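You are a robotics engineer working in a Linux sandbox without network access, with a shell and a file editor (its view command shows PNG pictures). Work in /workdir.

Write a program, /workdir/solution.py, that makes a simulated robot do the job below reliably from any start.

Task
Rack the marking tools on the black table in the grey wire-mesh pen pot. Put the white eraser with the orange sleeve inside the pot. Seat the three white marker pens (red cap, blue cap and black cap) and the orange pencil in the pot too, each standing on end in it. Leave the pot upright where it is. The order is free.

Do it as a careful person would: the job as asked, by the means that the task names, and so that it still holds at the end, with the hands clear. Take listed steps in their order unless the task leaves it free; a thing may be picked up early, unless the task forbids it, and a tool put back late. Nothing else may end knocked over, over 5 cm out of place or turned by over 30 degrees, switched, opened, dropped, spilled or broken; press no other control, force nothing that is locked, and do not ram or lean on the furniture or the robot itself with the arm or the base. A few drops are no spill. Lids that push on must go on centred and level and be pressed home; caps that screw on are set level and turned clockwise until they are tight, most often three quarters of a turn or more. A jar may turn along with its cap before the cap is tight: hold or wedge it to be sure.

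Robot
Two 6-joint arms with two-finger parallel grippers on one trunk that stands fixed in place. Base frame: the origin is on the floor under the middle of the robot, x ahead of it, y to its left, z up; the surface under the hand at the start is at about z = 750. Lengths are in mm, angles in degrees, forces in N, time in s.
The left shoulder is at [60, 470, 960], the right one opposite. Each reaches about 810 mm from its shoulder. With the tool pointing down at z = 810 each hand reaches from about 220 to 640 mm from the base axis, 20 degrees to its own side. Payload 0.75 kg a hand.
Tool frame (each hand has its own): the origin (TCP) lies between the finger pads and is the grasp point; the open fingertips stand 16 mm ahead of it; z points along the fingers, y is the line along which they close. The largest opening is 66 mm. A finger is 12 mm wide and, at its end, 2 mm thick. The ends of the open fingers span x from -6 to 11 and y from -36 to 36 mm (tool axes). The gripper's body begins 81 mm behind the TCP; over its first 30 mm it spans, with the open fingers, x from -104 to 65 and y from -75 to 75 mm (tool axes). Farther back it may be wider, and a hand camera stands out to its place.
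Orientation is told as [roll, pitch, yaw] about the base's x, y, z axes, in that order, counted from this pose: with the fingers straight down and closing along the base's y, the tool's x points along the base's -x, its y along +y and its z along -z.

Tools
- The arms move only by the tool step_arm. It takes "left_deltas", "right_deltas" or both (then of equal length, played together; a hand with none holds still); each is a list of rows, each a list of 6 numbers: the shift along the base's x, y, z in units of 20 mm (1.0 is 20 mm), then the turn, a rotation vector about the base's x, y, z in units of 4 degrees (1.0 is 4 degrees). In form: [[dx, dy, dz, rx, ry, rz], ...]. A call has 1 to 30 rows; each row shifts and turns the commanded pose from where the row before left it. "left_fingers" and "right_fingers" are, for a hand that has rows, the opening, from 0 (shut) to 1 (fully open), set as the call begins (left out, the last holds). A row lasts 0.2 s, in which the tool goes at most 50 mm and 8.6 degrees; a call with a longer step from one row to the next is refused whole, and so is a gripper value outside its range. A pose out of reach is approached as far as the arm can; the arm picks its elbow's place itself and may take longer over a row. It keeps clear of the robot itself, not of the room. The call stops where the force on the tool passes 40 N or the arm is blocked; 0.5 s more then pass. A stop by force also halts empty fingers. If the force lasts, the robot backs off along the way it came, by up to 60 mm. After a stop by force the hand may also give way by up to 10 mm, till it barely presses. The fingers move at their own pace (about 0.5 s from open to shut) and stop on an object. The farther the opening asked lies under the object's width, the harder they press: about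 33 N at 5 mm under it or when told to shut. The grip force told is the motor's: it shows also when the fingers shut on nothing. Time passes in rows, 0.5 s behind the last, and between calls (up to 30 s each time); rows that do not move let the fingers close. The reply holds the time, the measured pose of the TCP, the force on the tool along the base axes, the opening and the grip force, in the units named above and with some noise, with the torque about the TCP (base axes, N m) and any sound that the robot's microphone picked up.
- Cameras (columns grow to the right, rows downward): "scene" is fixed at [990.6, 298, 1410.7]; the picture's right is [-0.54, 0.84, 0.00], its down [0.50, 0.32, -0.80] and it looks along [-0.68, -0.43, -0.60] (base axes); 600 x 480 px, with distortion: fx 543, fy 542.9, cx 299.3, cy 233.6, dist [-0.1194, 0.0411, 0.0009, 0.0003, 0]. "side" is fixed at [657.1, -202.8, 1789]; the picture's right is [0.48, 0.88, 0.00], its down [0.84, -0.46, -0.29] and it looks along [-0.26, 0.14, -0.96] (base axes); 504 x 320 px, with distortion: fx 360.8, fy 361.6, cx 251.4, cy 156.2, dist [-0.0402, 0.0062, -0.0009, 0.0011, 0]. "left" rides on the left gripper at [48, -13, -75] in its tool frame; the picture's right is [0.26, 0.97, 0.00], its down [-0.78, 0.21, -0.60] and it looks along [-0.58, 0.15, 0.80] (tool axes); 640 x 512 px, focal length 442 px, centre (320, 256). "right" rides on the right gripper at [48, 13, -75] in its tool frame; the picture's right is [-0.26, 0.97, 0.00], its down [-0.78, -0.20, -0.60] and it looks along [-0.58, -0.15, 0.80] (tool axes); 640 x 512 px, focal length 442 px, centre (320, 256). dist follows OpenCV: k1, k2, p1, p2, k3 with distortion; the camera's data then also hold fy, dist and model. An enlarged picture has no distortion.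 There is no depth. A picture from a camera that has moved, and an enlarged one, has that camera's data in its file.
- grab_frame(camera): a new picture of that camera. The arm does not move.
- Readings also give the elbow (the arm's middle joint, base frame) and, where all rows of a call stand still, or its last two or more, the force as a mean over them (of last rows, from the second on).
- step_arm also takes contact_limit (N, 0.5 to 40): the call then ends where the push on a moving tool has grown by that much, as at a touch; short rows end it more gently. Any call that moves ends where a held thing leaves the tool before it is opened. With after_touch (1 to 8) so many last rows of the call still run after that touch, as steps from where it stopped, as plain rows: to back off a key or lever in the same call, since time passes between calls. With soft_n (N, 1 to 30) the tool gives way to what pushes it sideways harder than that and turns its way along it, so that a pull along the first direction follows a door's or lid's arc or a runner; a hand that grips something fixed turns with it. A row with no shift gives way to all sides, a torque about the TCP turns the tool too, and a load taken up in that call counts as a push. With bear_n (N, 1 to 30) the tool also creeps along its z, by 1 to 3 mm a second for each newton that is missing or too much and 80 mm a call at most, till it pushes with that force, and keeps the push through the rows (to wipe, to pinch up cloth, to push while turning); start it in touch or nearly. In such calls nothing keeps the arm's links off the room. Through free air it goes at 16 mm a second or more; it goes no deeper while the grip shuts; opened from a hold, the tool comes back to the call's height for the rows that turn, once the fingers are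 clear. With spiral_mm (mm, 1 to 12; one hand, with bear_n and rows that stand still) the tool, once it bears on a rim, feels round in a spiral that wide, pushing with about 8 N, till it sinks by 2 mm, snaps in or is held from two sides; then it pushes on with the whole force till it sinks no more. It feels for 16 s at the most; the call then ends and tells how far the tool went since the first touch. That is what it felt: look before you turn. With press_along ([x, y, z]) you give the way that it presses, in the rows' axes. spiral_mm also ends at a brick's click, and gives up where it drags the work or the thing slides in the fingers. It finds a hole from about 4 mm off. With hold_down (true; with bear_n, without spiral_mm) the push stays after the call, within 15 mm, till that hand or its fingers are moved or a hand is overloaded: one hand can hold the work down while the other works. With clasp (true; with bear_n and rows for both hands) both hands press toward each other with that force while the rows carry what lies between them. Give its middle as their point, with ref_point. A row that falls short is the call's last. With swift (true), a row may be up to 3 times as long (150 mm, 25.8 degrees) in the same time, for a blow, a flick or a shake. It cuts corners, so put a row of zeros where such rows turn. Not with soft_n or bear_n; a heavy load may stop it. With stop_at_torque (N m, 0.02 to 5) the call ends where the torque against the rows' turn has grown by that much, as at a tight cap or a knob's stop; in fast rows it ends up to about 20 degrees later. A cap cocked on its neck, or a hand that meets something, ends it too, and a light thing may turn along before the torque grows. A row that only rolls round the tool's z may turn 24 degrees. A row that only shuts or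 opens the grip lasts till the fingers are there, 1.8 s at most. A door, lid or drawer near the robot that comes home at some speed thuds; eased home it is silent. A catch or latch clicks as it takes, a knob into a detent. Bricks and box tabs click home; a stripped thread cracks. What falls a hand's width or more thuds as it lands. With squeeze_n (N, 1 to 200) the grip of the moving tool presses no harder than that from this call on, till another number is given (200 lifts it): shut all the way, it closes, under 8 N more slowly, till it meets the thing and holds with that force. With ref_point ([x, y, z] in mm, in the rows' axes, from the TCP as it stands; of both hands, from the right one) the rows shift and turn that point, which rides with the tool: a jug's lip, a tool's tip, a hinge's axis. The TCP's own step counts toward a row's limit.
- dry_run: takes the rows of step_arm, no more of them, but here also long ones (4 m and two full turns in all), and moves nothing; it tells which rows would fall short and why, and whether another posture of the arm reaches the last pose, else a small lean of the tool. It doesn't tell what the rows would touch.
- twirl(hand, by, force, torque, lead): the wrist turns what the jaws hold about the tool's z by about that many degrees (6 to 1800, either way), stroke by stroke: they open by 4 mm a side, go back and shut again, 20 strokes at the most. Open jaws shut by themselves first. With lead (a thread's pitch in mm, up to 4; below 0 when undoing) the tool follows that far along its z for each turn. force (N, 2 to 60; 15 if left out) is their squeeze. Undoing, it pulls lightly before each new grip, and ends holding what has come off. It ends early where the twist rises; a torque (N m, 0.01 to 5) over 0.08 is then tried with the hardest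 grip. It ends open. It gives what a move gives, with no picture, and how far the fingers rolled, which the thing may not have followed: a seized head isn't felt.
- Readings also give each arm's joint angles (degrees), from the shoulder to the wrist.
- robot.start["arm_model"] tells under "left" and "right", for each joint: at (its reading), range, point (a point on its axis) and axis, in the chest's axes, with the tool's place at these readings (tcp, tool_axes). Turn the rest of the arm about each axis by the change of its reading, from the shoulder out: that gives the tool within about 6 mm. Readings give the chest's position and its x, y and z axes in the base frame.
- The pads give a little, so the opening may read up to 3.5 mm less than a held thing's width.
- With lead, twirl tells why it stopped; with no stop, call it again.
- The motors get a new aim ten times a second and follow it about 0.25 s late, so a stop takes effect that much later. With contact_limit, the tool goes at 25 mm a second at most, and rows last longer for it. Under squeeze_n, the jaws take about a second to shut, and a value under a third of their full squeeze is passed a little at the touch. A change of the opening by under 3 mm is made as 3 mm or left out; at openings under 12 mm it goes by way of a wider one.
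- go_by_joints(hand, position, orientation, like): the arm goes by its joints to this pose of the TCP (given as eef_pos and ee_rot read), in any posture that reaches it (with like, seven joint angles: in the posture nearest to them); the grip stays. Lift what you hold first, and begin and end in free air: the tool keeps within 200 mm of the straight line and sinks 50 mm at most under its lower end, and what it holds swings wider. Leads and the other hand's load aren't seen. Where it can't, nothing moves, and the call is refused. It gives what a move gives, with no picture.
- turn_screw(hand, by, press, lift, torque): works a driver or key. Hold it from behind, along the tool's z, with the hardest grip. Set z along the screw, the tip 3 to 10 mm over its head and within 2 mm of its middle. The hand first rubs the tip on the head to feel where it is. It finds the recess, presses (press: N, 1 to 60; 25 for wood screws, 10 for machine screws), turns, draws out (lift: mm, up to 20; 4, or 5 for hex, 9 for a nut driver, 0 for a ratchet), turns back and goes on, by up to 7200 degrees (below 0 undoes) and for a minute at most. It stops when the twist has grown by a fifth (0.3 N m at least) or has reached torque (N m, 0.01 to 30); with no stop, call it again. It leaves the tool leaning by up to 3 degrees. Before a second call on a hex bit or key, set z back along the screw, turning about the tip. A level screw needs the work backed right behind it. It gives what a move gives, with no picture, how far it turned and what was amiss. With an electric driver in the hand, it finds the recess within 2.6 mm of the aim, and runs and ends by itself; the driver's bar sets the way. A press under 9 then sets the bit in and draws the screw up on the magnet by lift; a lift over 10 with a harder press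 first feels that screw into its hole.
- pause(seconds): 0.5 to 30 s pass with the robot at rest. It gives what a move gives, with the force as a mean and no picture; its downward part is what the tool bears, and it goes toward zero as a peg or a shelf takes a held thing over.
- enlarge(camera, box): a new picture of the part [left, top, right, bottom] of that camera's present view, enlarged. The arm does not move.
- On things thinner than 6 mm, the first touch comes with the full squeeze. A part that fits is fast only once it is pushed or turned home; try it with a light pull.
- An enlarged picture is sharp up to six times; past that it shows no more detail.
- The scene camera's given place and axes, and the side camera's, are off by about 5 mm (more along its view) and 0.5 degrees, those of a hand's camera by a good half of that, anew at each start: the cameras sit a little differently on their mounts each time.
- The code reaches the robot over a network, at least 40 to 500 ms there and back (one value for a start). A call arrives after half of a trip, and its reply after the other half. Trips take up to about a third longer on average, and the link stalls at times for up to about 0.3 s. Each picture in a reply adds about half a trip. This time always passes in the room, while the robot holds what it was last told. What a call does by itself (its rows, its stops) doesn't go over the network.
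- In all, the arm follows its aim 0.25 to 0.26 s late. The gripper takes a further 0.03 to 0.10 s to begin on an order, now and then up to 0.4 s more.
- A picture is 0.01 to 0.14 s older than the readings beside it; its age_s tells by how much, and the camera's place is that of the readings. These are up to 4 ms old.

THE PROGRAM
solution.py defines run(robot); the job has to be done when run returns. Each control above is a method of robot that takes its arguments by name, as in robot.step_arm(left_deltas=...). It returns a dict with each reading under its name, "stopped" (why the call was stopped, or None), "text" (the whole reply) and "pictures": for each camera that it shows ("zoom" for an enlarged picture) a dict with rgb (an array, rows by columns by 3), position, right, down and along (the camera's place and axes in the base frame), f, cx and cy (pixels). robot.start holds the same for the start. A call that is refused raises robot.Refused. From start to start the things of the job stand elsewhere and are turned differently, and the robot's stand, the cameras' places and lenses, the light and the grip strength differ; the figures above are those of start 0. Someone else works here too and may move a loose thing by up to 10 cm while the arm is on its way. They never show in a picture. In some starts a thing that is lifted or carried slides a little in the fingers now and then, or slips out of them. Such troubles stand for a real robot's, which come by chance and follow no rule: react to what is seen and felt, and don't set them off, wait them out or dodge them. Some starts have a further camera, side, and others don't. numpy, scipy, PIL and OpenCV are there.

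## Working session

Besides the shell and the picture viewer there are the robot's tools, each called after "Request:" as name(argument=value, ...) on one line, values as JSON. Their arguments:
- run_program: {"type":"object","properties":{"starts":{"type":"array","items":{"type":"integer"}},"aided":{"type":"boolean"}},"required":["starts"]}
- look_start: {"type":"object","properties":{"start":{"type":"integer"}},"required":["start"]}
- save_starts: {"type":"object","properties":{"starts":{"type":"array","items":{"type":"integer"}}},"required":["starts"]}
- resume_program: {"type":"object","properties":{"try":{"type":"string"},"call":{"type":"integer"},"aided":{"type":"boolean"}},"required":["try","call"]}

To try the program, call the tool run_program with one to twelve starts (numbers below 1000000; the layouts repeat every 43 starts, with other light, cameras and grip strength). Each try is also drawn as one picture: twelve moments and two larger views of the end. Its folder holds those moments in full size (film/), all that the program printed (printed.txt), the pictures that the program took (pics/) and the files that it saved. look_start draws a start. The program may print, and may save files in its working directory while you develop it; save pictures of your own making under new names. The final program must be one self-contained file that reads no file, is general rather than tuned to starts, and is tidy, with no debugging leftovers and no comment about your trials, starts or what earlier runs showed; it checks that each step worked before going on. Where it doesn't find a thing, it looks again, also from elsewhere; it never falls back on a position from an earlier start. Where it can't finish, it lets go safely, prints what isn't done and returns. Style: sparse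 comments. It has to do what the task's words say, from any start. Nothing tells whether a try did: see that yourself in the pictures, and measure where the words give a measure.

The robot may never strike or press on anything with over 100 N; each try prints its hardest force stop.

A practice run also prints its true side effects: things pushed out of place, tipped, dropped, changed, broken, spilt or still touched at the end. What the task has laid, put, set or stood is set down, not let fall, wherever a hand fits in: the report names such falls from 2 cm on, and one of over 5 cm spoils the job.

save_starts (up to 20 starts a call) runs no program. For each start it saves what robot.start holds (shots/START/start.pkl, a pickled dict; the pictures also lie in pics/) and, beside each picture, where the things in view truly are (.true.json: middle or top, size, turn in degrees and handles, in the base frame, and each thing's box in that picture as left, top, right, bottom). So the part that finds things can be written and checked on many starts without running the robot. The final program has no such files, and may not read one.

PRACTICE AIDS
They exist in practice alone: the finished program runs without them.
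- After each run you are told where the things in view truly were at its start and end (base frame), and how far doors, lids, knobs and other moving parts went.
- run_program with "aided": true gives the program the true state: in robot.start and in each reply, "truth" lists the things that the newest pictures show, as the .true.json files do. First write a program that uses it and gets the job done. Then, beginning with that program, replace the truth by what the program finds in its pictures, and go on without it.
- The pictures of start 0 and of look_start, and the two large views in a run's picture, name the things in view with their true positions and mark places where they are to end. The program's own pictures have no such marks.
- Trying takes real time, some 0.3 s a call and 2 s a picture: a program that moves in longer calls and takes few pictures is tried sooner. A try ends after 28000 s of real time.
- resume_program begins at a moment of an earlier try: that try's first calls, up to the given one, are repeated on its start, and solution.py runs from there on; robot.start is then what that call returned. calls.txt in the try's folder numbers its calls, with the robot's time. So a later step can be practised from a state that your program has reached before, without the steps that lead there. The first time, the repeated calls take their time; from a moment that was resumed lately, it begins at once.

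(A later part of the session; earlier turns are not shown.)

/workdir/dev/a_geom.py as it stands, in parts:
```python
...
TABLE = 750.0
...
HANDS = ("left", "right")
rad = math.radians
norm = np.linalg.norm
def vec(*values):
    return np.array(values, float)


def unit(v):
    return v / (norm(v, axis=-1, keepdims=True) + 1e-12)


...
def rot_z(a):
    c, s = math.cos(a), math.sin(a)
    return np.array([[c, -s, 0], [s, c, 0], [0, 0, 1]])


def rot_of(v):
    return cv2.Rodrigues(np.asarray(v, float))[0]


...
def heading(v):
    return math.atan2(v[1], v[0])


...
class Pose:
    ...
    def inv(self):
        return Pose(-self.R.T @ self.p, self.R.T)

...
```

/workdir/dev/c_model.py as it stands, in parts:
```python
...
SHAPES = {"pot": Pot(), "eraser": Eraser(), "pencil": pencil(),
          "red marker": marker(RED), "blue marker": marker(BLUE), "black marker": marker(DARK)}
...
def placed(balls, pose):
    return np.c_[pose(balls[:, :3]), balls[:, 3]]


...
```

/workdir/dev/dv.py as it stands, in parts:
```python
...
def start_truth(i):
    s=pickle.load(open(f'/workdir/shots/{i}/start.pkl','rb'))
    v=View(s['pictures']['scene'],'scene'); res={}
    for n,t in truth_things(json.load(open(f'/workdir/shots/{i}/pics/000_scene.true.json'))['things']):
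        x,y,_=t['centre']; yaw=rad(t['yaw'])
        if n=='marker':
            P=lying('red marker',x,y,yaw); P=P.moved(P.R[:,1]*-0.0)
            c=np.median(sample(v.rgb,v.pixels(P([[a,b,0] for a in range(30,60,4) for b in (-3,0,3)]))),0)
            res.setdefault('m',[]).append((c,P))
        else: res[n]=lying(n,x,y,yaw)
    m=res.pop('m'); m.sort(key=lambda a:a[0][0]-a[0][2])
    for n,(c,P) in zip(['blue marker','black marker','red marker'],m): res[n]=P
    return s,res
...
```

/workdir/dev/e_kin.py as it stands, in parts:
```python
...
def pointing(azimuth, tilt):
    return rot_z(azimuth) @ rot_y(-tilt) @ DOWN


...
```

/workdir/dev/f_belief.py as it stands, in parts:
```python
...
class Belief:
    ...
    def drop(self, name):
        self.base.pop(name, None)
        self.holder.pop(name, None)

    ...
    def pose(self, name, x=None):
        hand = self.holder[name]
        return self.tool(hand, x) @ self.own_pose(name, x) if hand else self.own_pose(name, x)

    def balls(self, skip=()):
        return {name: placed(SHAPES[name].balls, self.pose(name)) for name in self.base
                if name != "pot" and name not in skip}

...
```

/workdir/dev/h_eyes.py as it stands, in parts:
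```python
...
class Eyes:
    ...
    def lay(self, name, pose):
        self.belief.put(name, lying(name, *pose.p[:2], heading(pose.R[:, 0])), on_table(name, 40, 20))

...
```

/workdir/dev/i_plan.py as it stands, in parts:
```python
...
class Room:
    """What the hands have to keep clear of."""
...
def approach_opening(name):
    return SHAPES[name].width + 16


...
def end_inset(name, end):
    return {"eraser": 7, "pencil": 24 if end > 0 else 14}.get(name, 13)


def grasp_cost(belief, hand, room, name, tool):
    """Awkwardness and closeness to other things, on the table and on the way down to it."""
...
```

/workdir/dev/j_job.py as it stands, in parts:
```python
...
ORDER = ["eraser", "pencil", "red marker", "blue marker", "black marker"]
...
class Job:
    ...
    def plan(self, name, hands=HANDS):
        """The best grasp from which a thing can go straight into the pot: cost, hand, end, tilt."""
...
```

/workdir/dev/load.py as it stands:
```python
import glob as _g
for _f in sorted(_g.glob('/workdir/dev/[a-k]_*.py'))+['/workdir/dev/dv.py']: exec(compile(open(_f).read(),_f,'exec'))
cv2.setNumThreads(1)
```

View /tmp/a.jpg

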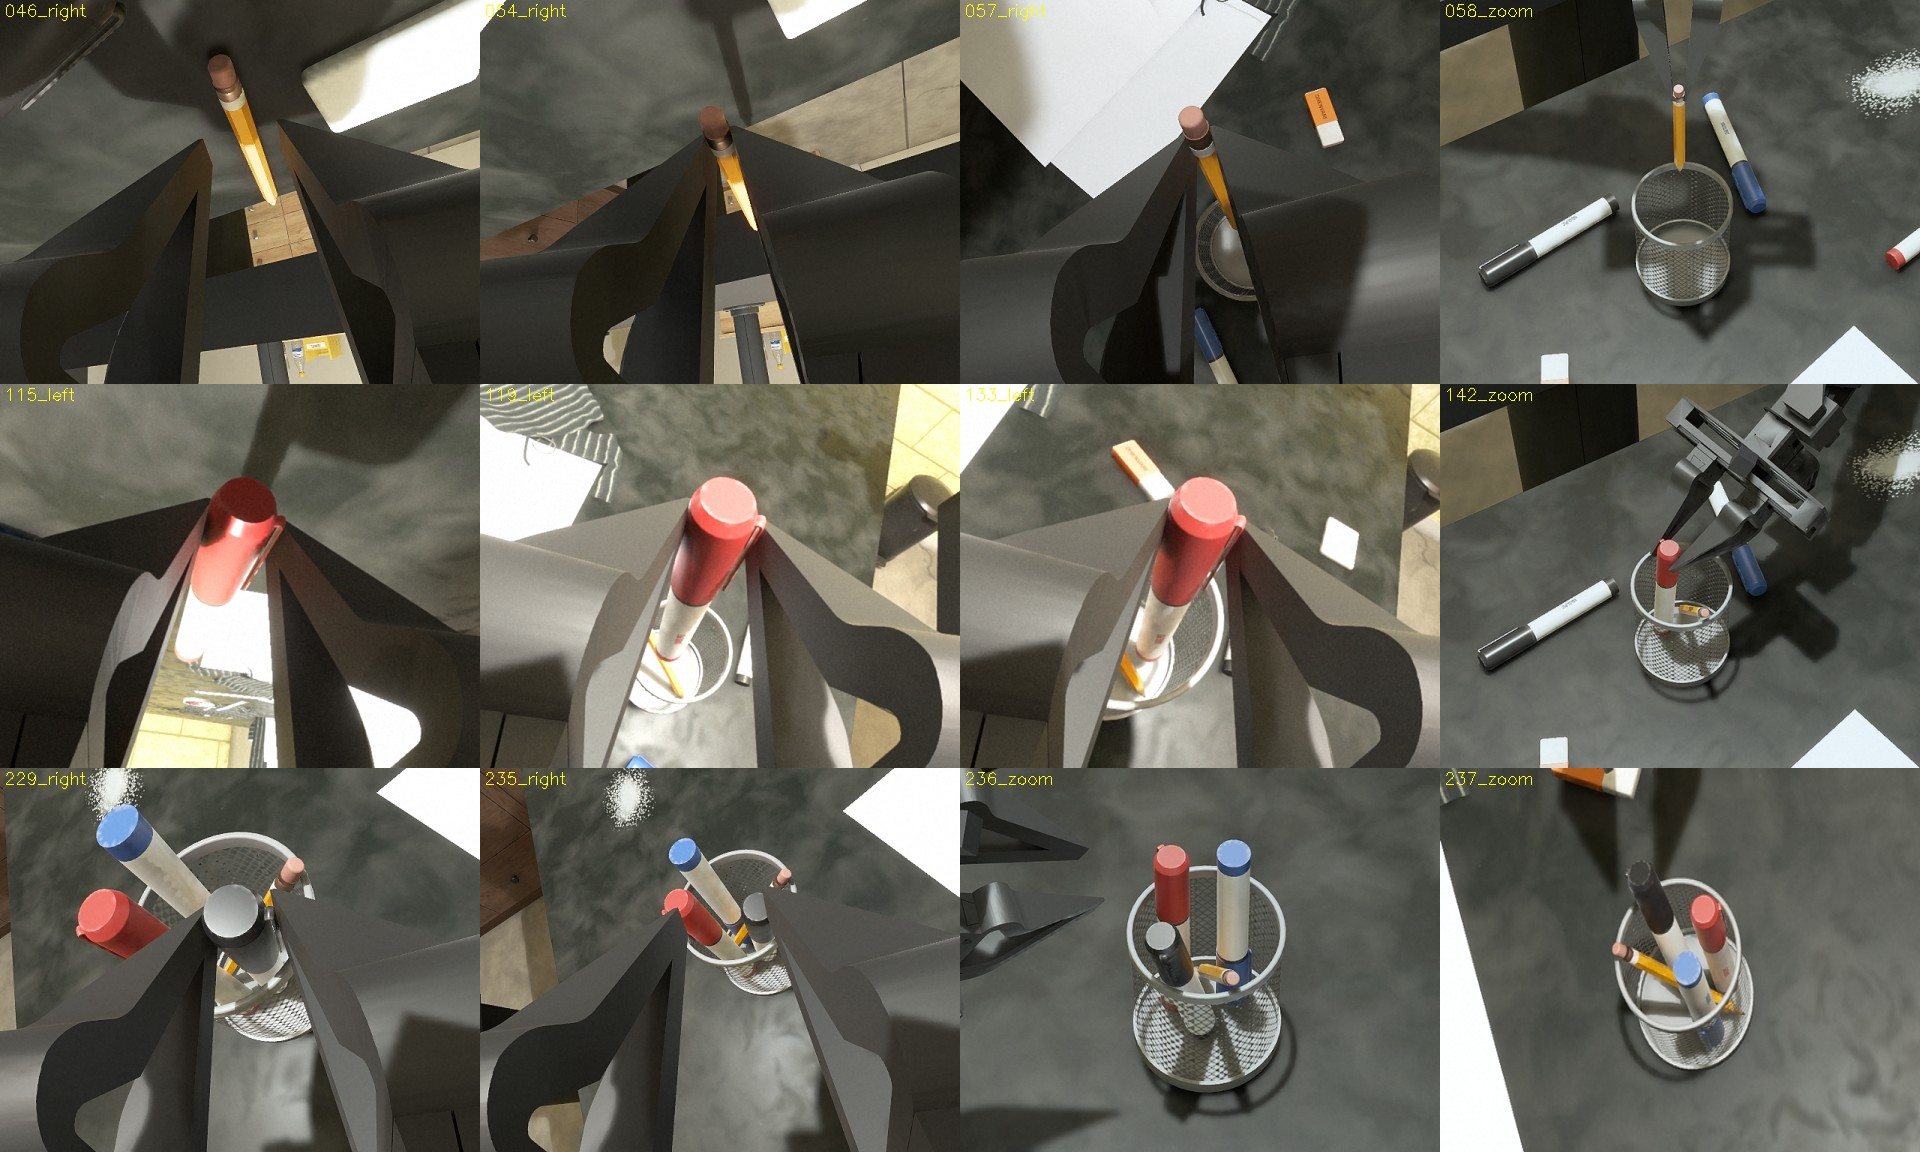

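```bash
cd /workdir/dev
cat > t17.py <<'EOF'
exec(open('load.py').read())
class R: pass
def gp(name,pose,end,tilt,inset,flip,lean):
    along=-end*unit(pose.R[:,0]*(1,1,0)); Rm=rot_of(along*lean)@pointing(heading(along),tilt)@rot_z(math.pi*flip)
    w=approach_opening(name)/2+1
    tips=np.array([(x,y,16) for x in(-3,8) for y in(-w,w)])@Rm.T
    spot=pose.p-along*(SHAPES[name].length/2-inset); mid=Rm@vec(2.5,0,16)
    return Pose(vec(spot[0]-mid[0],spot[1]-mid[1],TABLE-tips[:,2].min()),Rm)
for i in range(30):
    s,tr=start_truth(i); r=R(); r.start=s; j=Job(r)
    for n,P in tr.items(): j.eyes.lay(n,P)
    ch=[t for t in json.load(open(f'/workdir/shots/{i}/pics/000_scene.true.json'))['things'] if 'chalk' in t['name']]
    out=[]
    for n in ORDER:
        if ch:
            C=Pose(ch[0]['centre'],rot_z(rad(ch[0]['yaw']))); pts=C.inv()(placed(SHAPES[n].balls,tr[n])[:,:3])
            d=(norm(np.maximum(np.abs(pts[:,:2])-(25,19),0),axis=1)-SHAPES[n].balls[:,3]).min()
            if d<30: out.append(f'chalk-{n[:5]} {d:.0f}')
        if j.plan(n)[1] is None:
            room=Room(j.belief,[n]); res={}
            for h in HANDS:
              for lean in (0,10,-10,20,-20):
                for end in(1,-1):
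                  for tilt in (0,12,24,36,47):
                    for flip in (0,1):
                      for inset in (SHAPES[n].length/2,end_inset(n,end)+4):
                        c=grasp_cost(j.belief,h,room,n,gp(n,tr[n],end,rad(tilt),inset,flip,rad(lean)))
                        k=(h[0],abs(lean)); res[k]=min(res.get(k,(99,)),(round(c,1),tilt,flip,int(inset)))
            ok={k:v for k,v in res.items() if v[0]<99}
            best=min(ok,key=lambda k:ok[k][0]+k[1]/10) if ok else None
            out.append(f'{n[:5]}{tr[n].p[:2].astype(int)} y{math.degrees(heading(tr[n].R[:,0])):.0f} {best} {ok.get(best)}'.replace('np.float64',''))
        j.belief.drop(n)
    print(i,tr['pot'].p[:2],' | '.join(out))
EOF
python3 t17.py
```

```text
0 [ 500. -124.] erase[ 585 -126] y102 ('r', 10) (0.1, 36, 0, 11)
1 [450. 112.] erase[ 555 -109] y82 ('r', 0) (0.0, 24, 0, 11) | red m[561 199] y13 ('l', 0) (0.0, 12, 0, 67)
2 [486. 239.] blue [397 365] y147 ('l', 0) (0.0, 0, 0, 17)
3 [569. 245.] penci[350 197] y-41 ('l', 0) (0.0, 0, 0, 18) | blue [243 350] y81 ('l', 10) (0.5, 12, 0, 17)
4 [442. 229.] erase[384 100] y107 ('l', 0) (0.0, 0, 0, 11) | penci[302 207] y117 ('l', 0) (0.0, 0, 0, 28) | blue [312 354] y-42 ('l', 0) (0.1, 0, 0, 67) | black[510 -37] y-112 ('r', 0) (0.0, 12, 0, 17)
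5 [ 450. -180.] blue [422  70] y167 ('l', 0) (0.0, 0, 0, 17) | chalk-black 2
6 [462. 193.] penci[311 251] y163 ('l', 0) (0.0, 0, 0, 28) | blue [274 339] y151 ('l', 0) (0.0, 0, 1, 17) | black[ 419 -138] y47 ('r', 0) (0.0, 0, 0, 17)
7 [532. 161.] black[ 403 -124] y-112 ('r', 0) (0.0, 0, 0, 17)
8 [464. 238.] 
9 [499. 266.] erase[578 165] y173 ('l', 0) (0.4, 12, 0, 31) | chalk-black 21
10 [ 400. -192.] penci[ 280 -162] y-69 ('r', 0) (0.0, 0, 0, 64) | chalk-black 12
11 [ 400. -121.] 
12 [398. 105.] penci[272 147] y-11 ('l', 0) (0.4, 12, 0, 64)
13 [456. 128.] erase[583 157] y41 ('l', 10) (0.1, 12, 0, 31) | chalk-penci 28 | blue [389 291] y161 ('l', 0) (0.0, 0, 0, 17) | chalk-black 26
14 [500.  35.] chalk-erase 19 | erase[ 420 -127] y-152 ('r', 0) (0.0, 0, 0, 11) | red m[601  77] y72 ('l', 20) (0.4, 12, 0, 17) | chalk-black 28
15 [493.  43.] erase[ 503 -232] y2 ('r', 0) (0.0, 0, 0, 11) | penci[ 235 -177] y-87 ('r', 20) (0.3, 0, 0, 28) | red m[594 123] y13 ('l', 10) (0.9, 12, 0, 67)
16 [450. -61.] chalk-erase 29
17 [630. 172.] erase[578  66] y-106 ('l', 20) (0.4, 12, 0, 31) | chalk-black 5
18 [580. 186.] erase[493 -52] y73 ('r', 0) (0.0, 12, 0, 11) | chalk-black 17
19 [ 500. -124.] chalk-penci 18
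20 [581. 128.] erase[529 -32] y-76 ('r', 10) (0.0, 36, 0, 11) | red m[712 240] y177 ('l', 0) (0.5, 36, 1, 67) | black[588 -51] y-103 ('r', 0) (0.0, 36, 0, 17)
21 [ 500. -104.] 
22 [455.  41.] erase[ 537 -218] y128 ('r', 0) (0.0, 0, 0, 11)
23 [519. 162.] erase[ 488 -127] y-162 ('r', 0) (0.0, 0, 0, 11) | black[ 464 -232] y-136 ('r', 0) (0.0, 0, 0, 17)
24 [529. 111.] erase[505 -91] y-133 ('r', 0) (0.0, 12, 0, 11) | black[ 452 -188] y-149 ('r', 0) (0.0, 0, 0, 17)
25 [573.  90.] erase[482 -11] y-5 ('l', 0) (0.0, 36, 0, 11) | black[ 351 -230] y24 ('r', 0) (0.0, 0, 0, 17)
26 [500. -78.] 
27 [400. -11.] penci[ 300 -103] y47 ('r', 0) (0.0, 0, 0, 18)
28 [484.  72.] erase[ 504 -201] y49 ('r', 0) (0.0, 0, 0, 11) | blue [406 292] y141 ('l', 0) (0.0, 0, 0, 17)
29 [537. 149.] chalk-black 5
```

```bash
cd /workdir/dev && ls -la && wc -l *.py && cat build.sh load.py && cat a_geom.py b_view.py c_model.py
```

```text
total 328
drwxr-xr-x 3 agent agent   4096 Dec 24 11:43 .
drwxr-xr-x 8 agent agent   4096 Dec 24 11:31 ..
-rw-r--r-- 1 agent agent   2323 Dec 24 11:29 a_geom.py
-rw-r--r-- 1 agent agent   3274 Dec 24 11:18 b_view.py
-rwxr-xr-x 1 agent agent    191 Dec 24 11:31 build.sh
-rw-r--r-- 1 agent agent  11060 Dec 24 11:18 c_model.py
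-rw-r--r-- 1 agent agent 107599 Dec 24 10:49 cal.pkl
-rw-r--r-- 1 agent agent   8564 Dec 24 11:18 d_search.py
-rw-r--r-- 1 agent agent   1695 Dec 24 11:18 dv.py
-rw-r--r-- 1 agent agent   3088 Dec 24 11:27 e_kin.py
-rw-r--r-- 1 agent agent   5570 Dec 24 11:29 f_belief.py
-rw-r--r-- 1 agent agent   5501 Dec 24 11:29 g_arm.py
-rw-r--r-- 1 agent agent   6601 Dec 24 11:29 h_eyes.py
-rw-r--r-- 1 agent agent   8710 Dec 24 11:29 i_plan.py
-rw-r--r-- 1 agent agent   7876 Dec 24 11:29 j_job.py
-rw-r--r-- 1 agent agent   1518 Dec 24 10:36 kin.py
-rw-r--r-- 1 agent agent    157 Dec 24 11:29 load.py
-rw-r--r-- 1 agent agent   1335 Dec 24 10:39 meas.py
-rw-r--r-- 1 agent agent    961 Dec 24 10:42 meas2.py
-rw-r--r-- 1 agent agent    637 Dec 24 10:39 mont.py
drwxr-xr-x 2 agent agent   4096 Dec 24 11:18 old
-rw-r--r-- 1 agent agent   1203 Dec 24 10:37 p1.py
-rw-r--r-- 1 agent agent    903 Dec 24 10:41 p2.py
-rw-r--r-- 1 agent agent   1790 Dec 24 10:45 p3.py
-rw-r--r-- 1 agent agent    977 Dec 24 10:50 p4.py
-rw-r--r-- 1 agent agent   1871 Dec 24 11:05 p5.py
-rw-r--r-- 1 agent agent   2675 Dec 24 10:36 probe_lib.py
-rw-r--r-- 1 agent agent    595 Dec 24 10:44 t1.py
-rw-r--r-- 1 agent agent    810 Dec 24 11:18 t10.py
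-rw-r--r-- 1 agent agent    703 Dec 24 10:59 t11.py
-rw-r--r-- 1 agent agent   1300 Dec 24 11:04 t12.py
-rw-r--r-- 1 agent agent    613 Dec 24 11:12 t13.py
-rw-r--r-- 1 agent agent    372 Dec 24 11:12 t14.py
-rw-r--r-- 1 agent agent   1050 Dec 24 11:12 t15.py
-rw-r--r-- 1 agent agent    414 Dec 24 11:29 t16.py
-rw-r--r-- 1 agent agent   1896 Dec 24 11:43 t17.py
-rw-r--r-- 1 agent agent   1398 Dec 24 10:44 t2.py
-rw-r--r-- 1 agent agent   1382 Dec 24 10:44 t3.py
-rw-r--r-- 1 agent agent   1092 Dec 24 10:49 t4.py
-rw-r--r-- 1 agent agent   1354 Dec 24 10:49 t5.py
-rw-r--r-- 1 agent agent    799 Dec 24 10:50 t6.py
-rw-r--r-- 1 agent agent    763 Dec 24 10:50 t7.py
-rw-r--r-- 1 agent agent   1475 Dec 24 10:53 t8.py
-rw-r--r-- 1 agent agent   1598 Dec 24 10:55 t9.py
-rw-r--r-- 1 agent agent   1259 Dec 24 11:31 x1.py
-rw-r--r-- 1 agent agent   3780 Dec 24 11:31 z_debug.py
    95 a_geom.py
    77 b_view.py
   227 c_model.py
   168 d_search.py
    33 dv.py
    75 e_kin.py
   129 f_belief.py
   116 g_arm.py
   134 h_eyes.py
   188 i_plan.py
   176 j_job.py
    27 kin.py
     3 load.py
    22 meas.py
    18 meas2.py
    12 mont.py
    28 p1.py
    21 p2.py
    30 p3.py
    23 p4.py
    35 p5.py
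    46 probe_lib.py
     9 t1.py
    12 t10.py
     8 t11.py
    24 t12.py
    10 t13.py
     8 t14.py
    21 t15.py
    10 t16.py
    33 t17.py
    25 t2.py
    29 t3.py
    26 t4.py
    22 t5.py
    15 t6.py
    13 t7.py
    23 t8.py
    22 t9.py
    17 x1.py
    64 z_debug.py
  2074 total
#!/bin/bash
cd /workdir/dev; cat [a-k]_*.py > ../solution.py
if [ "$1" != final ]; then cat z_debug.py "$@" >> ../solution.py; fi
python3 -m py_compile ../solution.py && wc -l ../solution.py
import glob as _g
for _f in sorted(_g.glob('/workdir/dev/[a-k]_*.py'))+['/workdir/dev/dv.py']: exec(compile(open(_f).read(),_f,'exec'))
cv2.setNumThreads(1)
import math

import cv2
import numpy as np
from scipy.spatial.distance import cdist
from scipy.spatial.transform import Rotation

TABLE = 750.0
UP = np.array([0.0, 0.0, 1.0])
DOWN = np.diag([-1.0, 1.0, -1.0])
HANDS = ("left", "right")
rad = math.radians
norm = np.linalg.norm


def vec(*values):
    return np.array(values, float)


def unit(v):
    return v / (norm(v, axis=-1, keepdims=True) + 1e-12)


def rot_y(a):
    c, s = math.cos(a), math.sin(a)
    return np.array([[c, 0, s], [0, 1, 0], [-s, 0, c]])


def rot_z(a):
    c, s = math.cos(a), math.sin(a)
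    return np.array([[c, -s, 0], [s, c, 0], [0, 0, 1]])


def rot_of(v):
    return cv2.Rodrigues(np.asarray(v, float))[0]


def turn_of(R):
    v = vec(R[2, 1] - R[1, 2], R[0, 2] - R[2, 0], R[1, 0] - R[0, 1]) / 2
    s, c = math.sqrt(v @ v), (R[0, 0] + R[1, 1] + R[2, 2] - 1) / 2
    return v * math.atan2(s, c) / max(s, 1e-15) if c > -0.9 else Rotation.from_matrix(R).as_rotvec()


def turn_between(a, b):
    axis = np.cross(a, b)
    return unit(axis) * math.atan2(norm(axis), a @ b)


def heading(v):
    return math.atan2(v[1], v[0])


def wrap(a):
    return (a + math.pi) % (2 * math.pi) - math.pi


def bearing(a):
    return vec(math.cos(a), math.sin(a), 0)


def grid(reach, step):
    t = np.arange(-round(reach / step), round(reach / step) + 1) * step
    return np.stack(np.meshgrid(t, t), -1).reshape(-1, 2)


def spread(*values):
    """The covariance of a pose from its standard deviations in mm and degrees."""
    return np.diag(np.maximum(np.r_[values[:3], np.radians(values[3:])], 1e-4) ** 2)


class Pose:
    def __init__(self, p=(0, 0, 0), R=None):
        self.p = np.array(p, float)
        self.R = np.eye(3) if R is None else R

    def __matmul__(self, other):
        return Pose(self.p + self.R @ other.p, self.R @ other.R)

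    def __call__(self, points):
        return np.asarray(points, float) @ self.R.T + self.p

    def inv(self):
        return Pose(-self.R.T @ self.p, self.R.T)

    def moved(self, shift, turn=None):
        return Pose(self.p + shift, self.R if turn is None else rot_of(turn) @ self.R)

    def minus(self, other):
        return np.r_[self.p - other.p, turn_of(self.R @ other.R.T)]

    def toward(self, other, share):
        d = other.minus(self) * share
        return self.moved(d[:3], d[3:])


# ---------------------------------------------------------------- pictures

LAYERS = ("white", "grey", "red", "blue", "orange", "dark")
WHITE, GREY, RED, BLUE, ORANGE, DARK = range(6)


def layers_of(rgb):
    r, g, b = cv2.split(rgb)
    grey = (r + g + b) / 3
    return np.stack([np.minimum(np.minimum(r, g), b), grey, r - np.maximum(g, b), b - r,
                     np.minimum(r, 1.3 * g) - b, -np.maximum(np.maximum(r, g), b)])


def sample(image, uv):
    flat = uv.reshape(-1, uv.shape[-2], 2).astype(np.float32) if uv.ndim > 2 else uv[None].astype(np.float32)
    out = cv2.remap(image, flat, None, cv2.INTER_LINEAR, borderMode=cv2.BORDER_REPLICATE)
    return out.reshape(uv.shape[:-1] + image.shape[2:])


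class View:
    def __init__(self, picture, camera):
        self.camera = camera
        self.rgb = np.asarray(picture["rgb"])[..., :3].astype(np.float32)
        axes = np.c_[picture["right"], picture["down"], picture["along"]]
        self.told = self.pose = Pose(picture["position"], Rotation.from_matrix(axes).as_matrix())
        self.f = vec(picture["f"], picture.get("fy", picture["f"]))
        self.c = vec(picture["cx"], picture["cy"])
        self.dist = picture.get("dist")
        self.size = vec(self.rgb.shape[1], self.rgb.shape[0])
        self.clear = np.ones(self.rgb.shape[:2], np.float32)
        self.clear[[0, 1, -2, -1]] = 0
        self.clear[:, [0, 1, -2, -1]] = 0
        self.blockers = {}
        self.cache = {}

    def pixels(self, points):
        d = (np.asarray(points) - self.pose.p) @ self.pose.R
        xy = np.clip(d[..., :2] / np.maximum(d[..., 2:], 1.0), -4, 4)
        if self.dist is not None:
            k1, k2, p1, p2, k3 = self.dist
            x, y = xy[..., 0], xy[..., 1]
            r = np.minimum(x * x + y * y, 1.2)
            g = 1 + r * (k1 + r * (k2 + r * k3))
            xy = np.stack([x * g + 2 * p1 * x * y + p2 * (r + 2 * x * x),
                           y * g + p1 * (r + 2 * y * y) + 2 * p2 * x * y], -1)
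        return xy * self.f + self.c

    def scale(self, points):
        """Pixels to the millimetre."""
        return self.f[0] / np.maximum((points - self.pose.p) @ self.pose.R[:, 2], 20.0)

    def shows(self, uv):
        return sample(self.clear, uv) > 0.9

    def blocked(self, points, name):
        """Which points lie behind the balls that stand for other things."""
        balls = [b for owner, b in self.blockers.items() if owner != name]
        if not balls:
            return np.zeros(len(points), bool)
        balls = np.vstack(balls)
        centres, rays = balls[:, :3] - self.pose.p, points - self.pose.p
        along = unit(rays) @ centres.T
        inside = balls[:, 3] ** 2 - (centres ** 2).sum(1) + along ** 2
        return ((inside > 0) & (along > 0) & (along < norm(rays, axis=1)[:, None] - 2)).any(1)

    def layers(self, blur):
        if blur not in self.cache:
            self.cache[blur] = layers_of(cv2.GaussianBlur(self.rgb, (0, 0), blur))
        return self.cache[blur]

    def hide(self, points, margin=3):
        uv = np.clip(self.pixels(points), -3000, 3000)
        hull = cv2.convexHull(uv.round().astype(np.int32))
        cv2.fillConvexPoly(self.clear, hull, 0)
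        cv2.polylines(self.clear, [hull], True, 0, 2 * margin + 1)


# ---------------------------------------------------------------- shapes
# An outline is a table of rows: point, tangent, outward direction, layer, weight, ridge width.

def outline_rows(points, tangent, outward, layer, weight=1.0, ridge=0.0):
    rows = np.empty((len(points), 12))
    rows[:, :3], rows[:, 3:6], rows[:, 6:9] = points, tangent, outward
    rows[:, 9:] = layer, weight, ridge
    return rows


class Rod:
    """Round about its x axis. Sides are (from, to, radii, layer), rings (place, radius, way, layer, is an end)."""

    def __init__(self, length, radius, sides, rings):
        self.length, self.radius, self.sides, self.rings = length, radius, sides, rings
        self.rest = radius
        self.width = 2 * radius
        x = np.linspace(-1, 1, int(length / max(radius, 5)) + 1) * (length / 2 - 0.7 * radius)
        self.balls = np.c_[x, 0 * x, 0 * x, 0 * x + radius]

    def outline(self, eye):
        x = vec(1, 0, 0)
        away = max(math.hypot(eye[1], eye[2]), self.radius + 1)
        front = unit(vec(0, eye[1], eye[2]))
        side = np.cross(x, front)
        out = []
        for s0, s1, r0, r1, layer in self.sides:
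            t = np.linspace(0, 1, max(2, int((s1 - s0) / 4)))[:, None]
            s, r = s0 + (s1 - s0) * t, r0 + (r1 - r0) * t
            for sign in (-1, 1):
                n = sign * side * np.sqrt(1 - (r / away) ** 2) + front * r / away
                tangent = x + n * (r1 - r0) / (s1 - s0)
                out.append(outline_rows(s * x + r * n, tangent, n, layer, 0.4 if layer == DARK else 1))
        for s, r, way, layer, end in self.rings:
            faces_eye = end and (eye[0] - s) * way > 0
            limit = 0.75 * math.acos(r / away * (-1 if faces_eye else 1))
            a = np.linspace(-limit, limit, 7 if r > 5 else 3)[:, None]
            n = (-front if faces_eye else front) * np.cos(a) + side * np.sin(a)
            out.append(outline_rows(s * x + r * n, np.cross(x, n), way * x, layer, 0.4 if layer == DARK else 1))
        return np.vstack(out)


def marker(colour):
    sides = [(-57, 16, 8.55, 8.55, WHITE), (24, 61, 8.9, 8.9, colour), (-66, -61, 8.55, 8.55, colour)]
    rings = [(-59.5, 8.55, -1, WHITE, False), (18.5, 8.55, 1, WHITE, False),
             (-67.5, 8.4, -1, colour, True), (67.3, 7.2, 1, colour, True)]
    if colour != DARK:
        rings.append((21.2, 8.9, -1, colour, False))
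    return Rod(135, 9, sides, rings)


def pencil():
    sides = [(-45, 44, 3.75, 3.75, ORANGE), (49, 57, 2.9, 1.5, GREY), (-62.5, -59.5, 3.2, 3.2, GREY)]
    rings = [(-47.5, 3.7, -1, ORANGE, False), (-64, 2.4, -1, GREY, True), (60, 0.9, 1, GREY, False)]
    return Rod(128, 3.6, sides, rings)


class Eraser:
    length, width, radius, rest = 62, 22, 11, 6
    balls = np.array([(x, y, 0, 6.5) for x in np.linspace(-26, 26, 9) for y in (-5.5, 0, 5.5)])

    def outline(self, eye):
        out = []
        for x0, x1, hy, hz, layer in ((-30.3, 7.3, 11.2, 6.1, ORANGE), (7.3, 30.8, 10.6, 5.6, WHITE)):
            mid, half = vec((x0 + x1) / 2, 0, 0), vec((x1 - x0) / 2, hy, hz)
            for k in range(3):
                i, j = (k + 1) % 3, (k + 2) % 3
                for si in (-1, 1):
                    for sj in (-1, 1):
                        n_i, n_j, along = np.eye(3)[i] * si, np.eye(3)[j] * sj, np.eye(3)[k]
                        edge = mid + n_i * half + n_j * half
                        seen = [(eye - edge) @ n > 0 for n in (n_i, n_j)]
                        inner = 1 if layer == ORANGE else -1
                        for m, n in enumerate((n_i, n_j)):
                            if n[0] == inner:
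                                seen[m] = False
                        if seen[0] == seen[1]:
                            continue
                        t = np.linspace(-1, 1, int(half[k] / 1.7))[:, None] * (half[k] - 2)
                        out.append(outline_rows(edge + t * along, along, n_j if seen[0] else n_i, layer))
        return np.vstack(out)


class Pot:
    radius, inner, height, floor, rest = 41, 37.5, 98, 2, 0

    def outline(self, eye):
        a = np.linspace(0, 2 * math.pi, 60, endpoint=False)
        n = np.c_[np.cos(a), np.sin(a), 0 * a]
        tangent = np.cross(UP, n)
        return np.vstack([outline_rows(39.3 * n + 97.6 * UP, tangent, n, GREY, 1, 3.0),
                          outline_rows(40.7 * n + 10.8 * UP, tangent, n, GREY, 0.7)])


SHAPES = {"pot": Pot(), "eraser": Eraser(), "pencil": pencil(),
          "red marker": marker(RED), "blue marker": marker(BLUE), "black marker": marker(DARK)}
TOOLS = [name for name in SHAPES if name != "pot"]


def placed(balls, pose):
    return np.c_[pose(balls[:, :3]), balls[:, 3]]


def lying(name, x, y, yaw):
    return Pose((x, y, TABLE + SHAPES[name].rest), rot_z(yaw))


class Trace:
    """An outline as it falls in a picture."""

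    def __init__(self, view, name, pose):
        rows = SHAPES[name].outline(pose.inv()(view.pose.p))
        self.view, self.points = view, rows[:, :3]
        self.layer, self.full = rows[:, 9].astype(int), rows[:, 10].sum()
        world = pose(np.stack([rows[:, :3], rows[:, :3] + 0.2 * rows[:, 3:6], rows[:, :3] + 0.2 * rows[:, 6:9]]))
        uv, ahead, out = view.pixels(world)
        normal = unit((ahead - uv)[:, ::-1] * (1, -1))
        self.uv, self.normal = uv, normal * np.sign(((out - uv) * normal).sum(1) + 1e-12)[:, None]
        scale = view.scale(world[0])
        self.ridge = rows[:, 11] * scale
        self.weight = rows[:, 10] * (scale < view.f[0] / 21) * ~view.blocked(world[0], name)

    def contrast(self, uv, reach, blur):
        """How much the places uv (points x tries x 2) look like this outline."""
        stack = self.view.layers(blur)
        out = np.zeros(uv.shape[:2], np.float32)
        for layer in np.unique(self.layer):
            k = self.layer == layer
            ridge = self.ridge[k].max() > 0
            step = (self.normal[k] * (np.maximum(0.5 * self.ridge[k] + 0.8 * reach, 1.5)[:, None]
                                      if ridge else reach))[:, None]
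            inner, outer = sample(stack[layer], uv[k] - step), sample(stack[layer], uv[k] + step)
            level = sample(stack[GREY], uv[k])
            if ridge:
                out[k] = (level - 0.35 * (inner + outer) - 0.3 * np.maximum(inner, outer)) / (0.2 * level + 10)
            else:
                out[k] = (inner - outer) / (0.25 * level + (8 if layer == DARK else 14))
        return out

    def votes(self, reach=1.5, blur=0.8):
        """For each point, how far the picture confirms it and how much it counts."""
        uv = self.uv[:, None]
        return np.tanh(self.contrast(uv, reach, blur))[:, 0], self.view.shows(uv)[:, 0] * self.weight

    def in_sight(self):
        return (self.view.shows(self.uv) * self.weight).sum() / self.full

    def match(self):
        """How well the visible outline is confirmed, its weakest colour counting extra."""
        votes, seen = self.votes()
        parts = [self.layer == layer for layer in np.unique(self.layer) if layer not in (DARK, GREY)]
        parts = [votes[k] @ seen[k] / seen[k].sum() for k in parts if seen[k].sum() > 5]
        whole = votes @ seen / max(seen.sum(), 0.3 * self.full)
        return 0.6 * whole + 0.4 * min(parts + [whole])

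    def edges(self, span):
        """Nearest fitting edges within span pixels: model points, picture places, normals, weights."""
        t = np.arange(-span, span + 0.1, 0.5)
        uv = self.uv[:, None] + t[None, :, None] * self.normal[:, None]
        raw = self.contrast(uv, 1.5, 0.8)
        seen = self.view.shows(uv)
        best = np.argmax(np.minimum(raw, 1 + 0.1 * raw) * seen * np.exp(-0.5 * (t / span) ** 2), 1)
        rows = np.arange(len(raw))
        for _ in range(3):
            best = np.clip(best, 1, len(t) - 2)
            best = best + np.argmax(np.stack([raw[rows, best + i] for i in (-1, 0, 1)]), 0) - 1
        ok = (best > 0) & (best < len(t) - 1)
        best = np.clip(best, 1, len(t) - 2)
        a, b, c = (raw[rows, best + i] for i in (-1, 0, 1))
        offset = t[best] + 0.5 * np.clip(0.5 * (a - c) / np.minimum(a - 2 * b + c, -1e-6), -1, 1)
        weight = self.weight * np.clip(b, 0, 1) * ok * seen[rows, best] * (b > 0.15)
        k = weight > 0
        return self.points[k], (self.uv + offset[:, None] * self.normal)[k], self.normal[k], weight[k]


def fit(sights, place, cov, spans, seen_at=None):
    """Fits outlines to edges. A sight is (view, name); place(d) gives their poses for a change d of covariance cov.

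    Returns the change, its new covariance and how far it strains the old one."""
    n = len(cov)
    root = np.linalg.cholesky(cov + 1e-13 * np.eye(n))
    z, H = np.zeros(n), np.eye(n)
    for span in spans:
        poses = place(root @ z)
        found = [Trace(view, name, pose).edges(span) for (view, name), pose in zip(sights, seen_at or poses)]
        twists = np.array([[b.minus(a) for a, b in zip(poses, place(root @ (z + 0.01 * e)))] for e in np.eye(n)]) / 0.01
        for soft in (99, 99, 20, 5, 2) if seen_at else (span / 2, span / 4, span / 8):
            H, g = np.eye(n), z.copy()
            for k, pose in enumerate(place(root @ z)):
                (points, uv, normal, weight), view = found[k], sights[k][0]
                if len(points) < 4:
                    continue
                X = pose(points)
                miss = ((view.pixels(X + np.r_[np.zeros((1, 3)), 0.05 * np.eye(3)][:, None]) - uv) * normal).sum(2)
                slope = (miss[1:] - miss[0]).T / 0.05
                J = np.c_[slope, np.cross(X - pose.p, slope)] @ twists[:, k].T
                noise = np.hypot(0.6, 0.2 * view.scale(X))
                w = weight / (6 * noise ** 2) / (1 + (miss[0] / np.maximum(soft, noise)) ** 2)
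                H += J.T @ (J * w[:, None])
                g += J.T @ (w * miss[0])
            z = z - np.linalg.solve(H, g)
        seen_at = None
    return root @ z, root @ np.linalg.inv(H) @ root.T, z @ z


def refine(views, name, pose, cov, slack=4.0):
    """The pose near this one that fits the views best; slack is how far off it may be, in mm."""
    span = float(np.clip(slack * max(view.scale(pose.p) for view in views), 3, 14))
    d = fit([(view, name) for view in views], lambda d: [pose.moved(d[:3], d[3:])] * len(views),
            cov, (span, span / 2 + 1, 2.5))[0]
    return pose.moved(d[:3], d[3:])


# Cross sections of a finger: tool z, least and greatest x, inner and outer face from the gap's side.
FINGER = np.array([(16, -3, 8, 0, 2), (-30, -20, 18.5, 4.6, 24), (-38, -23, 20.5, 5.4, 26),
                   (-42, -25, 27, 5.8, 27), (-50, -26, 31, 6.6, 27.5), (-56, -22, 29, 7.2, 27.5)])


def finger_corners(section, side, opening):
    z, x0, x1, y0, y1 = section
    return [(x, side * (opening / 2 + y), z) for x in (x0, x1) for y in (y0, y1)]


def hide_fingers(view, tool, opening):
    for side in (-1, 1):
        for a, b in zip(FINGER, FINGER[1:]):
            view.hide(tool(finger_corners(a, side, opening) + finger_corners(b, side, opening)), 5)
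```

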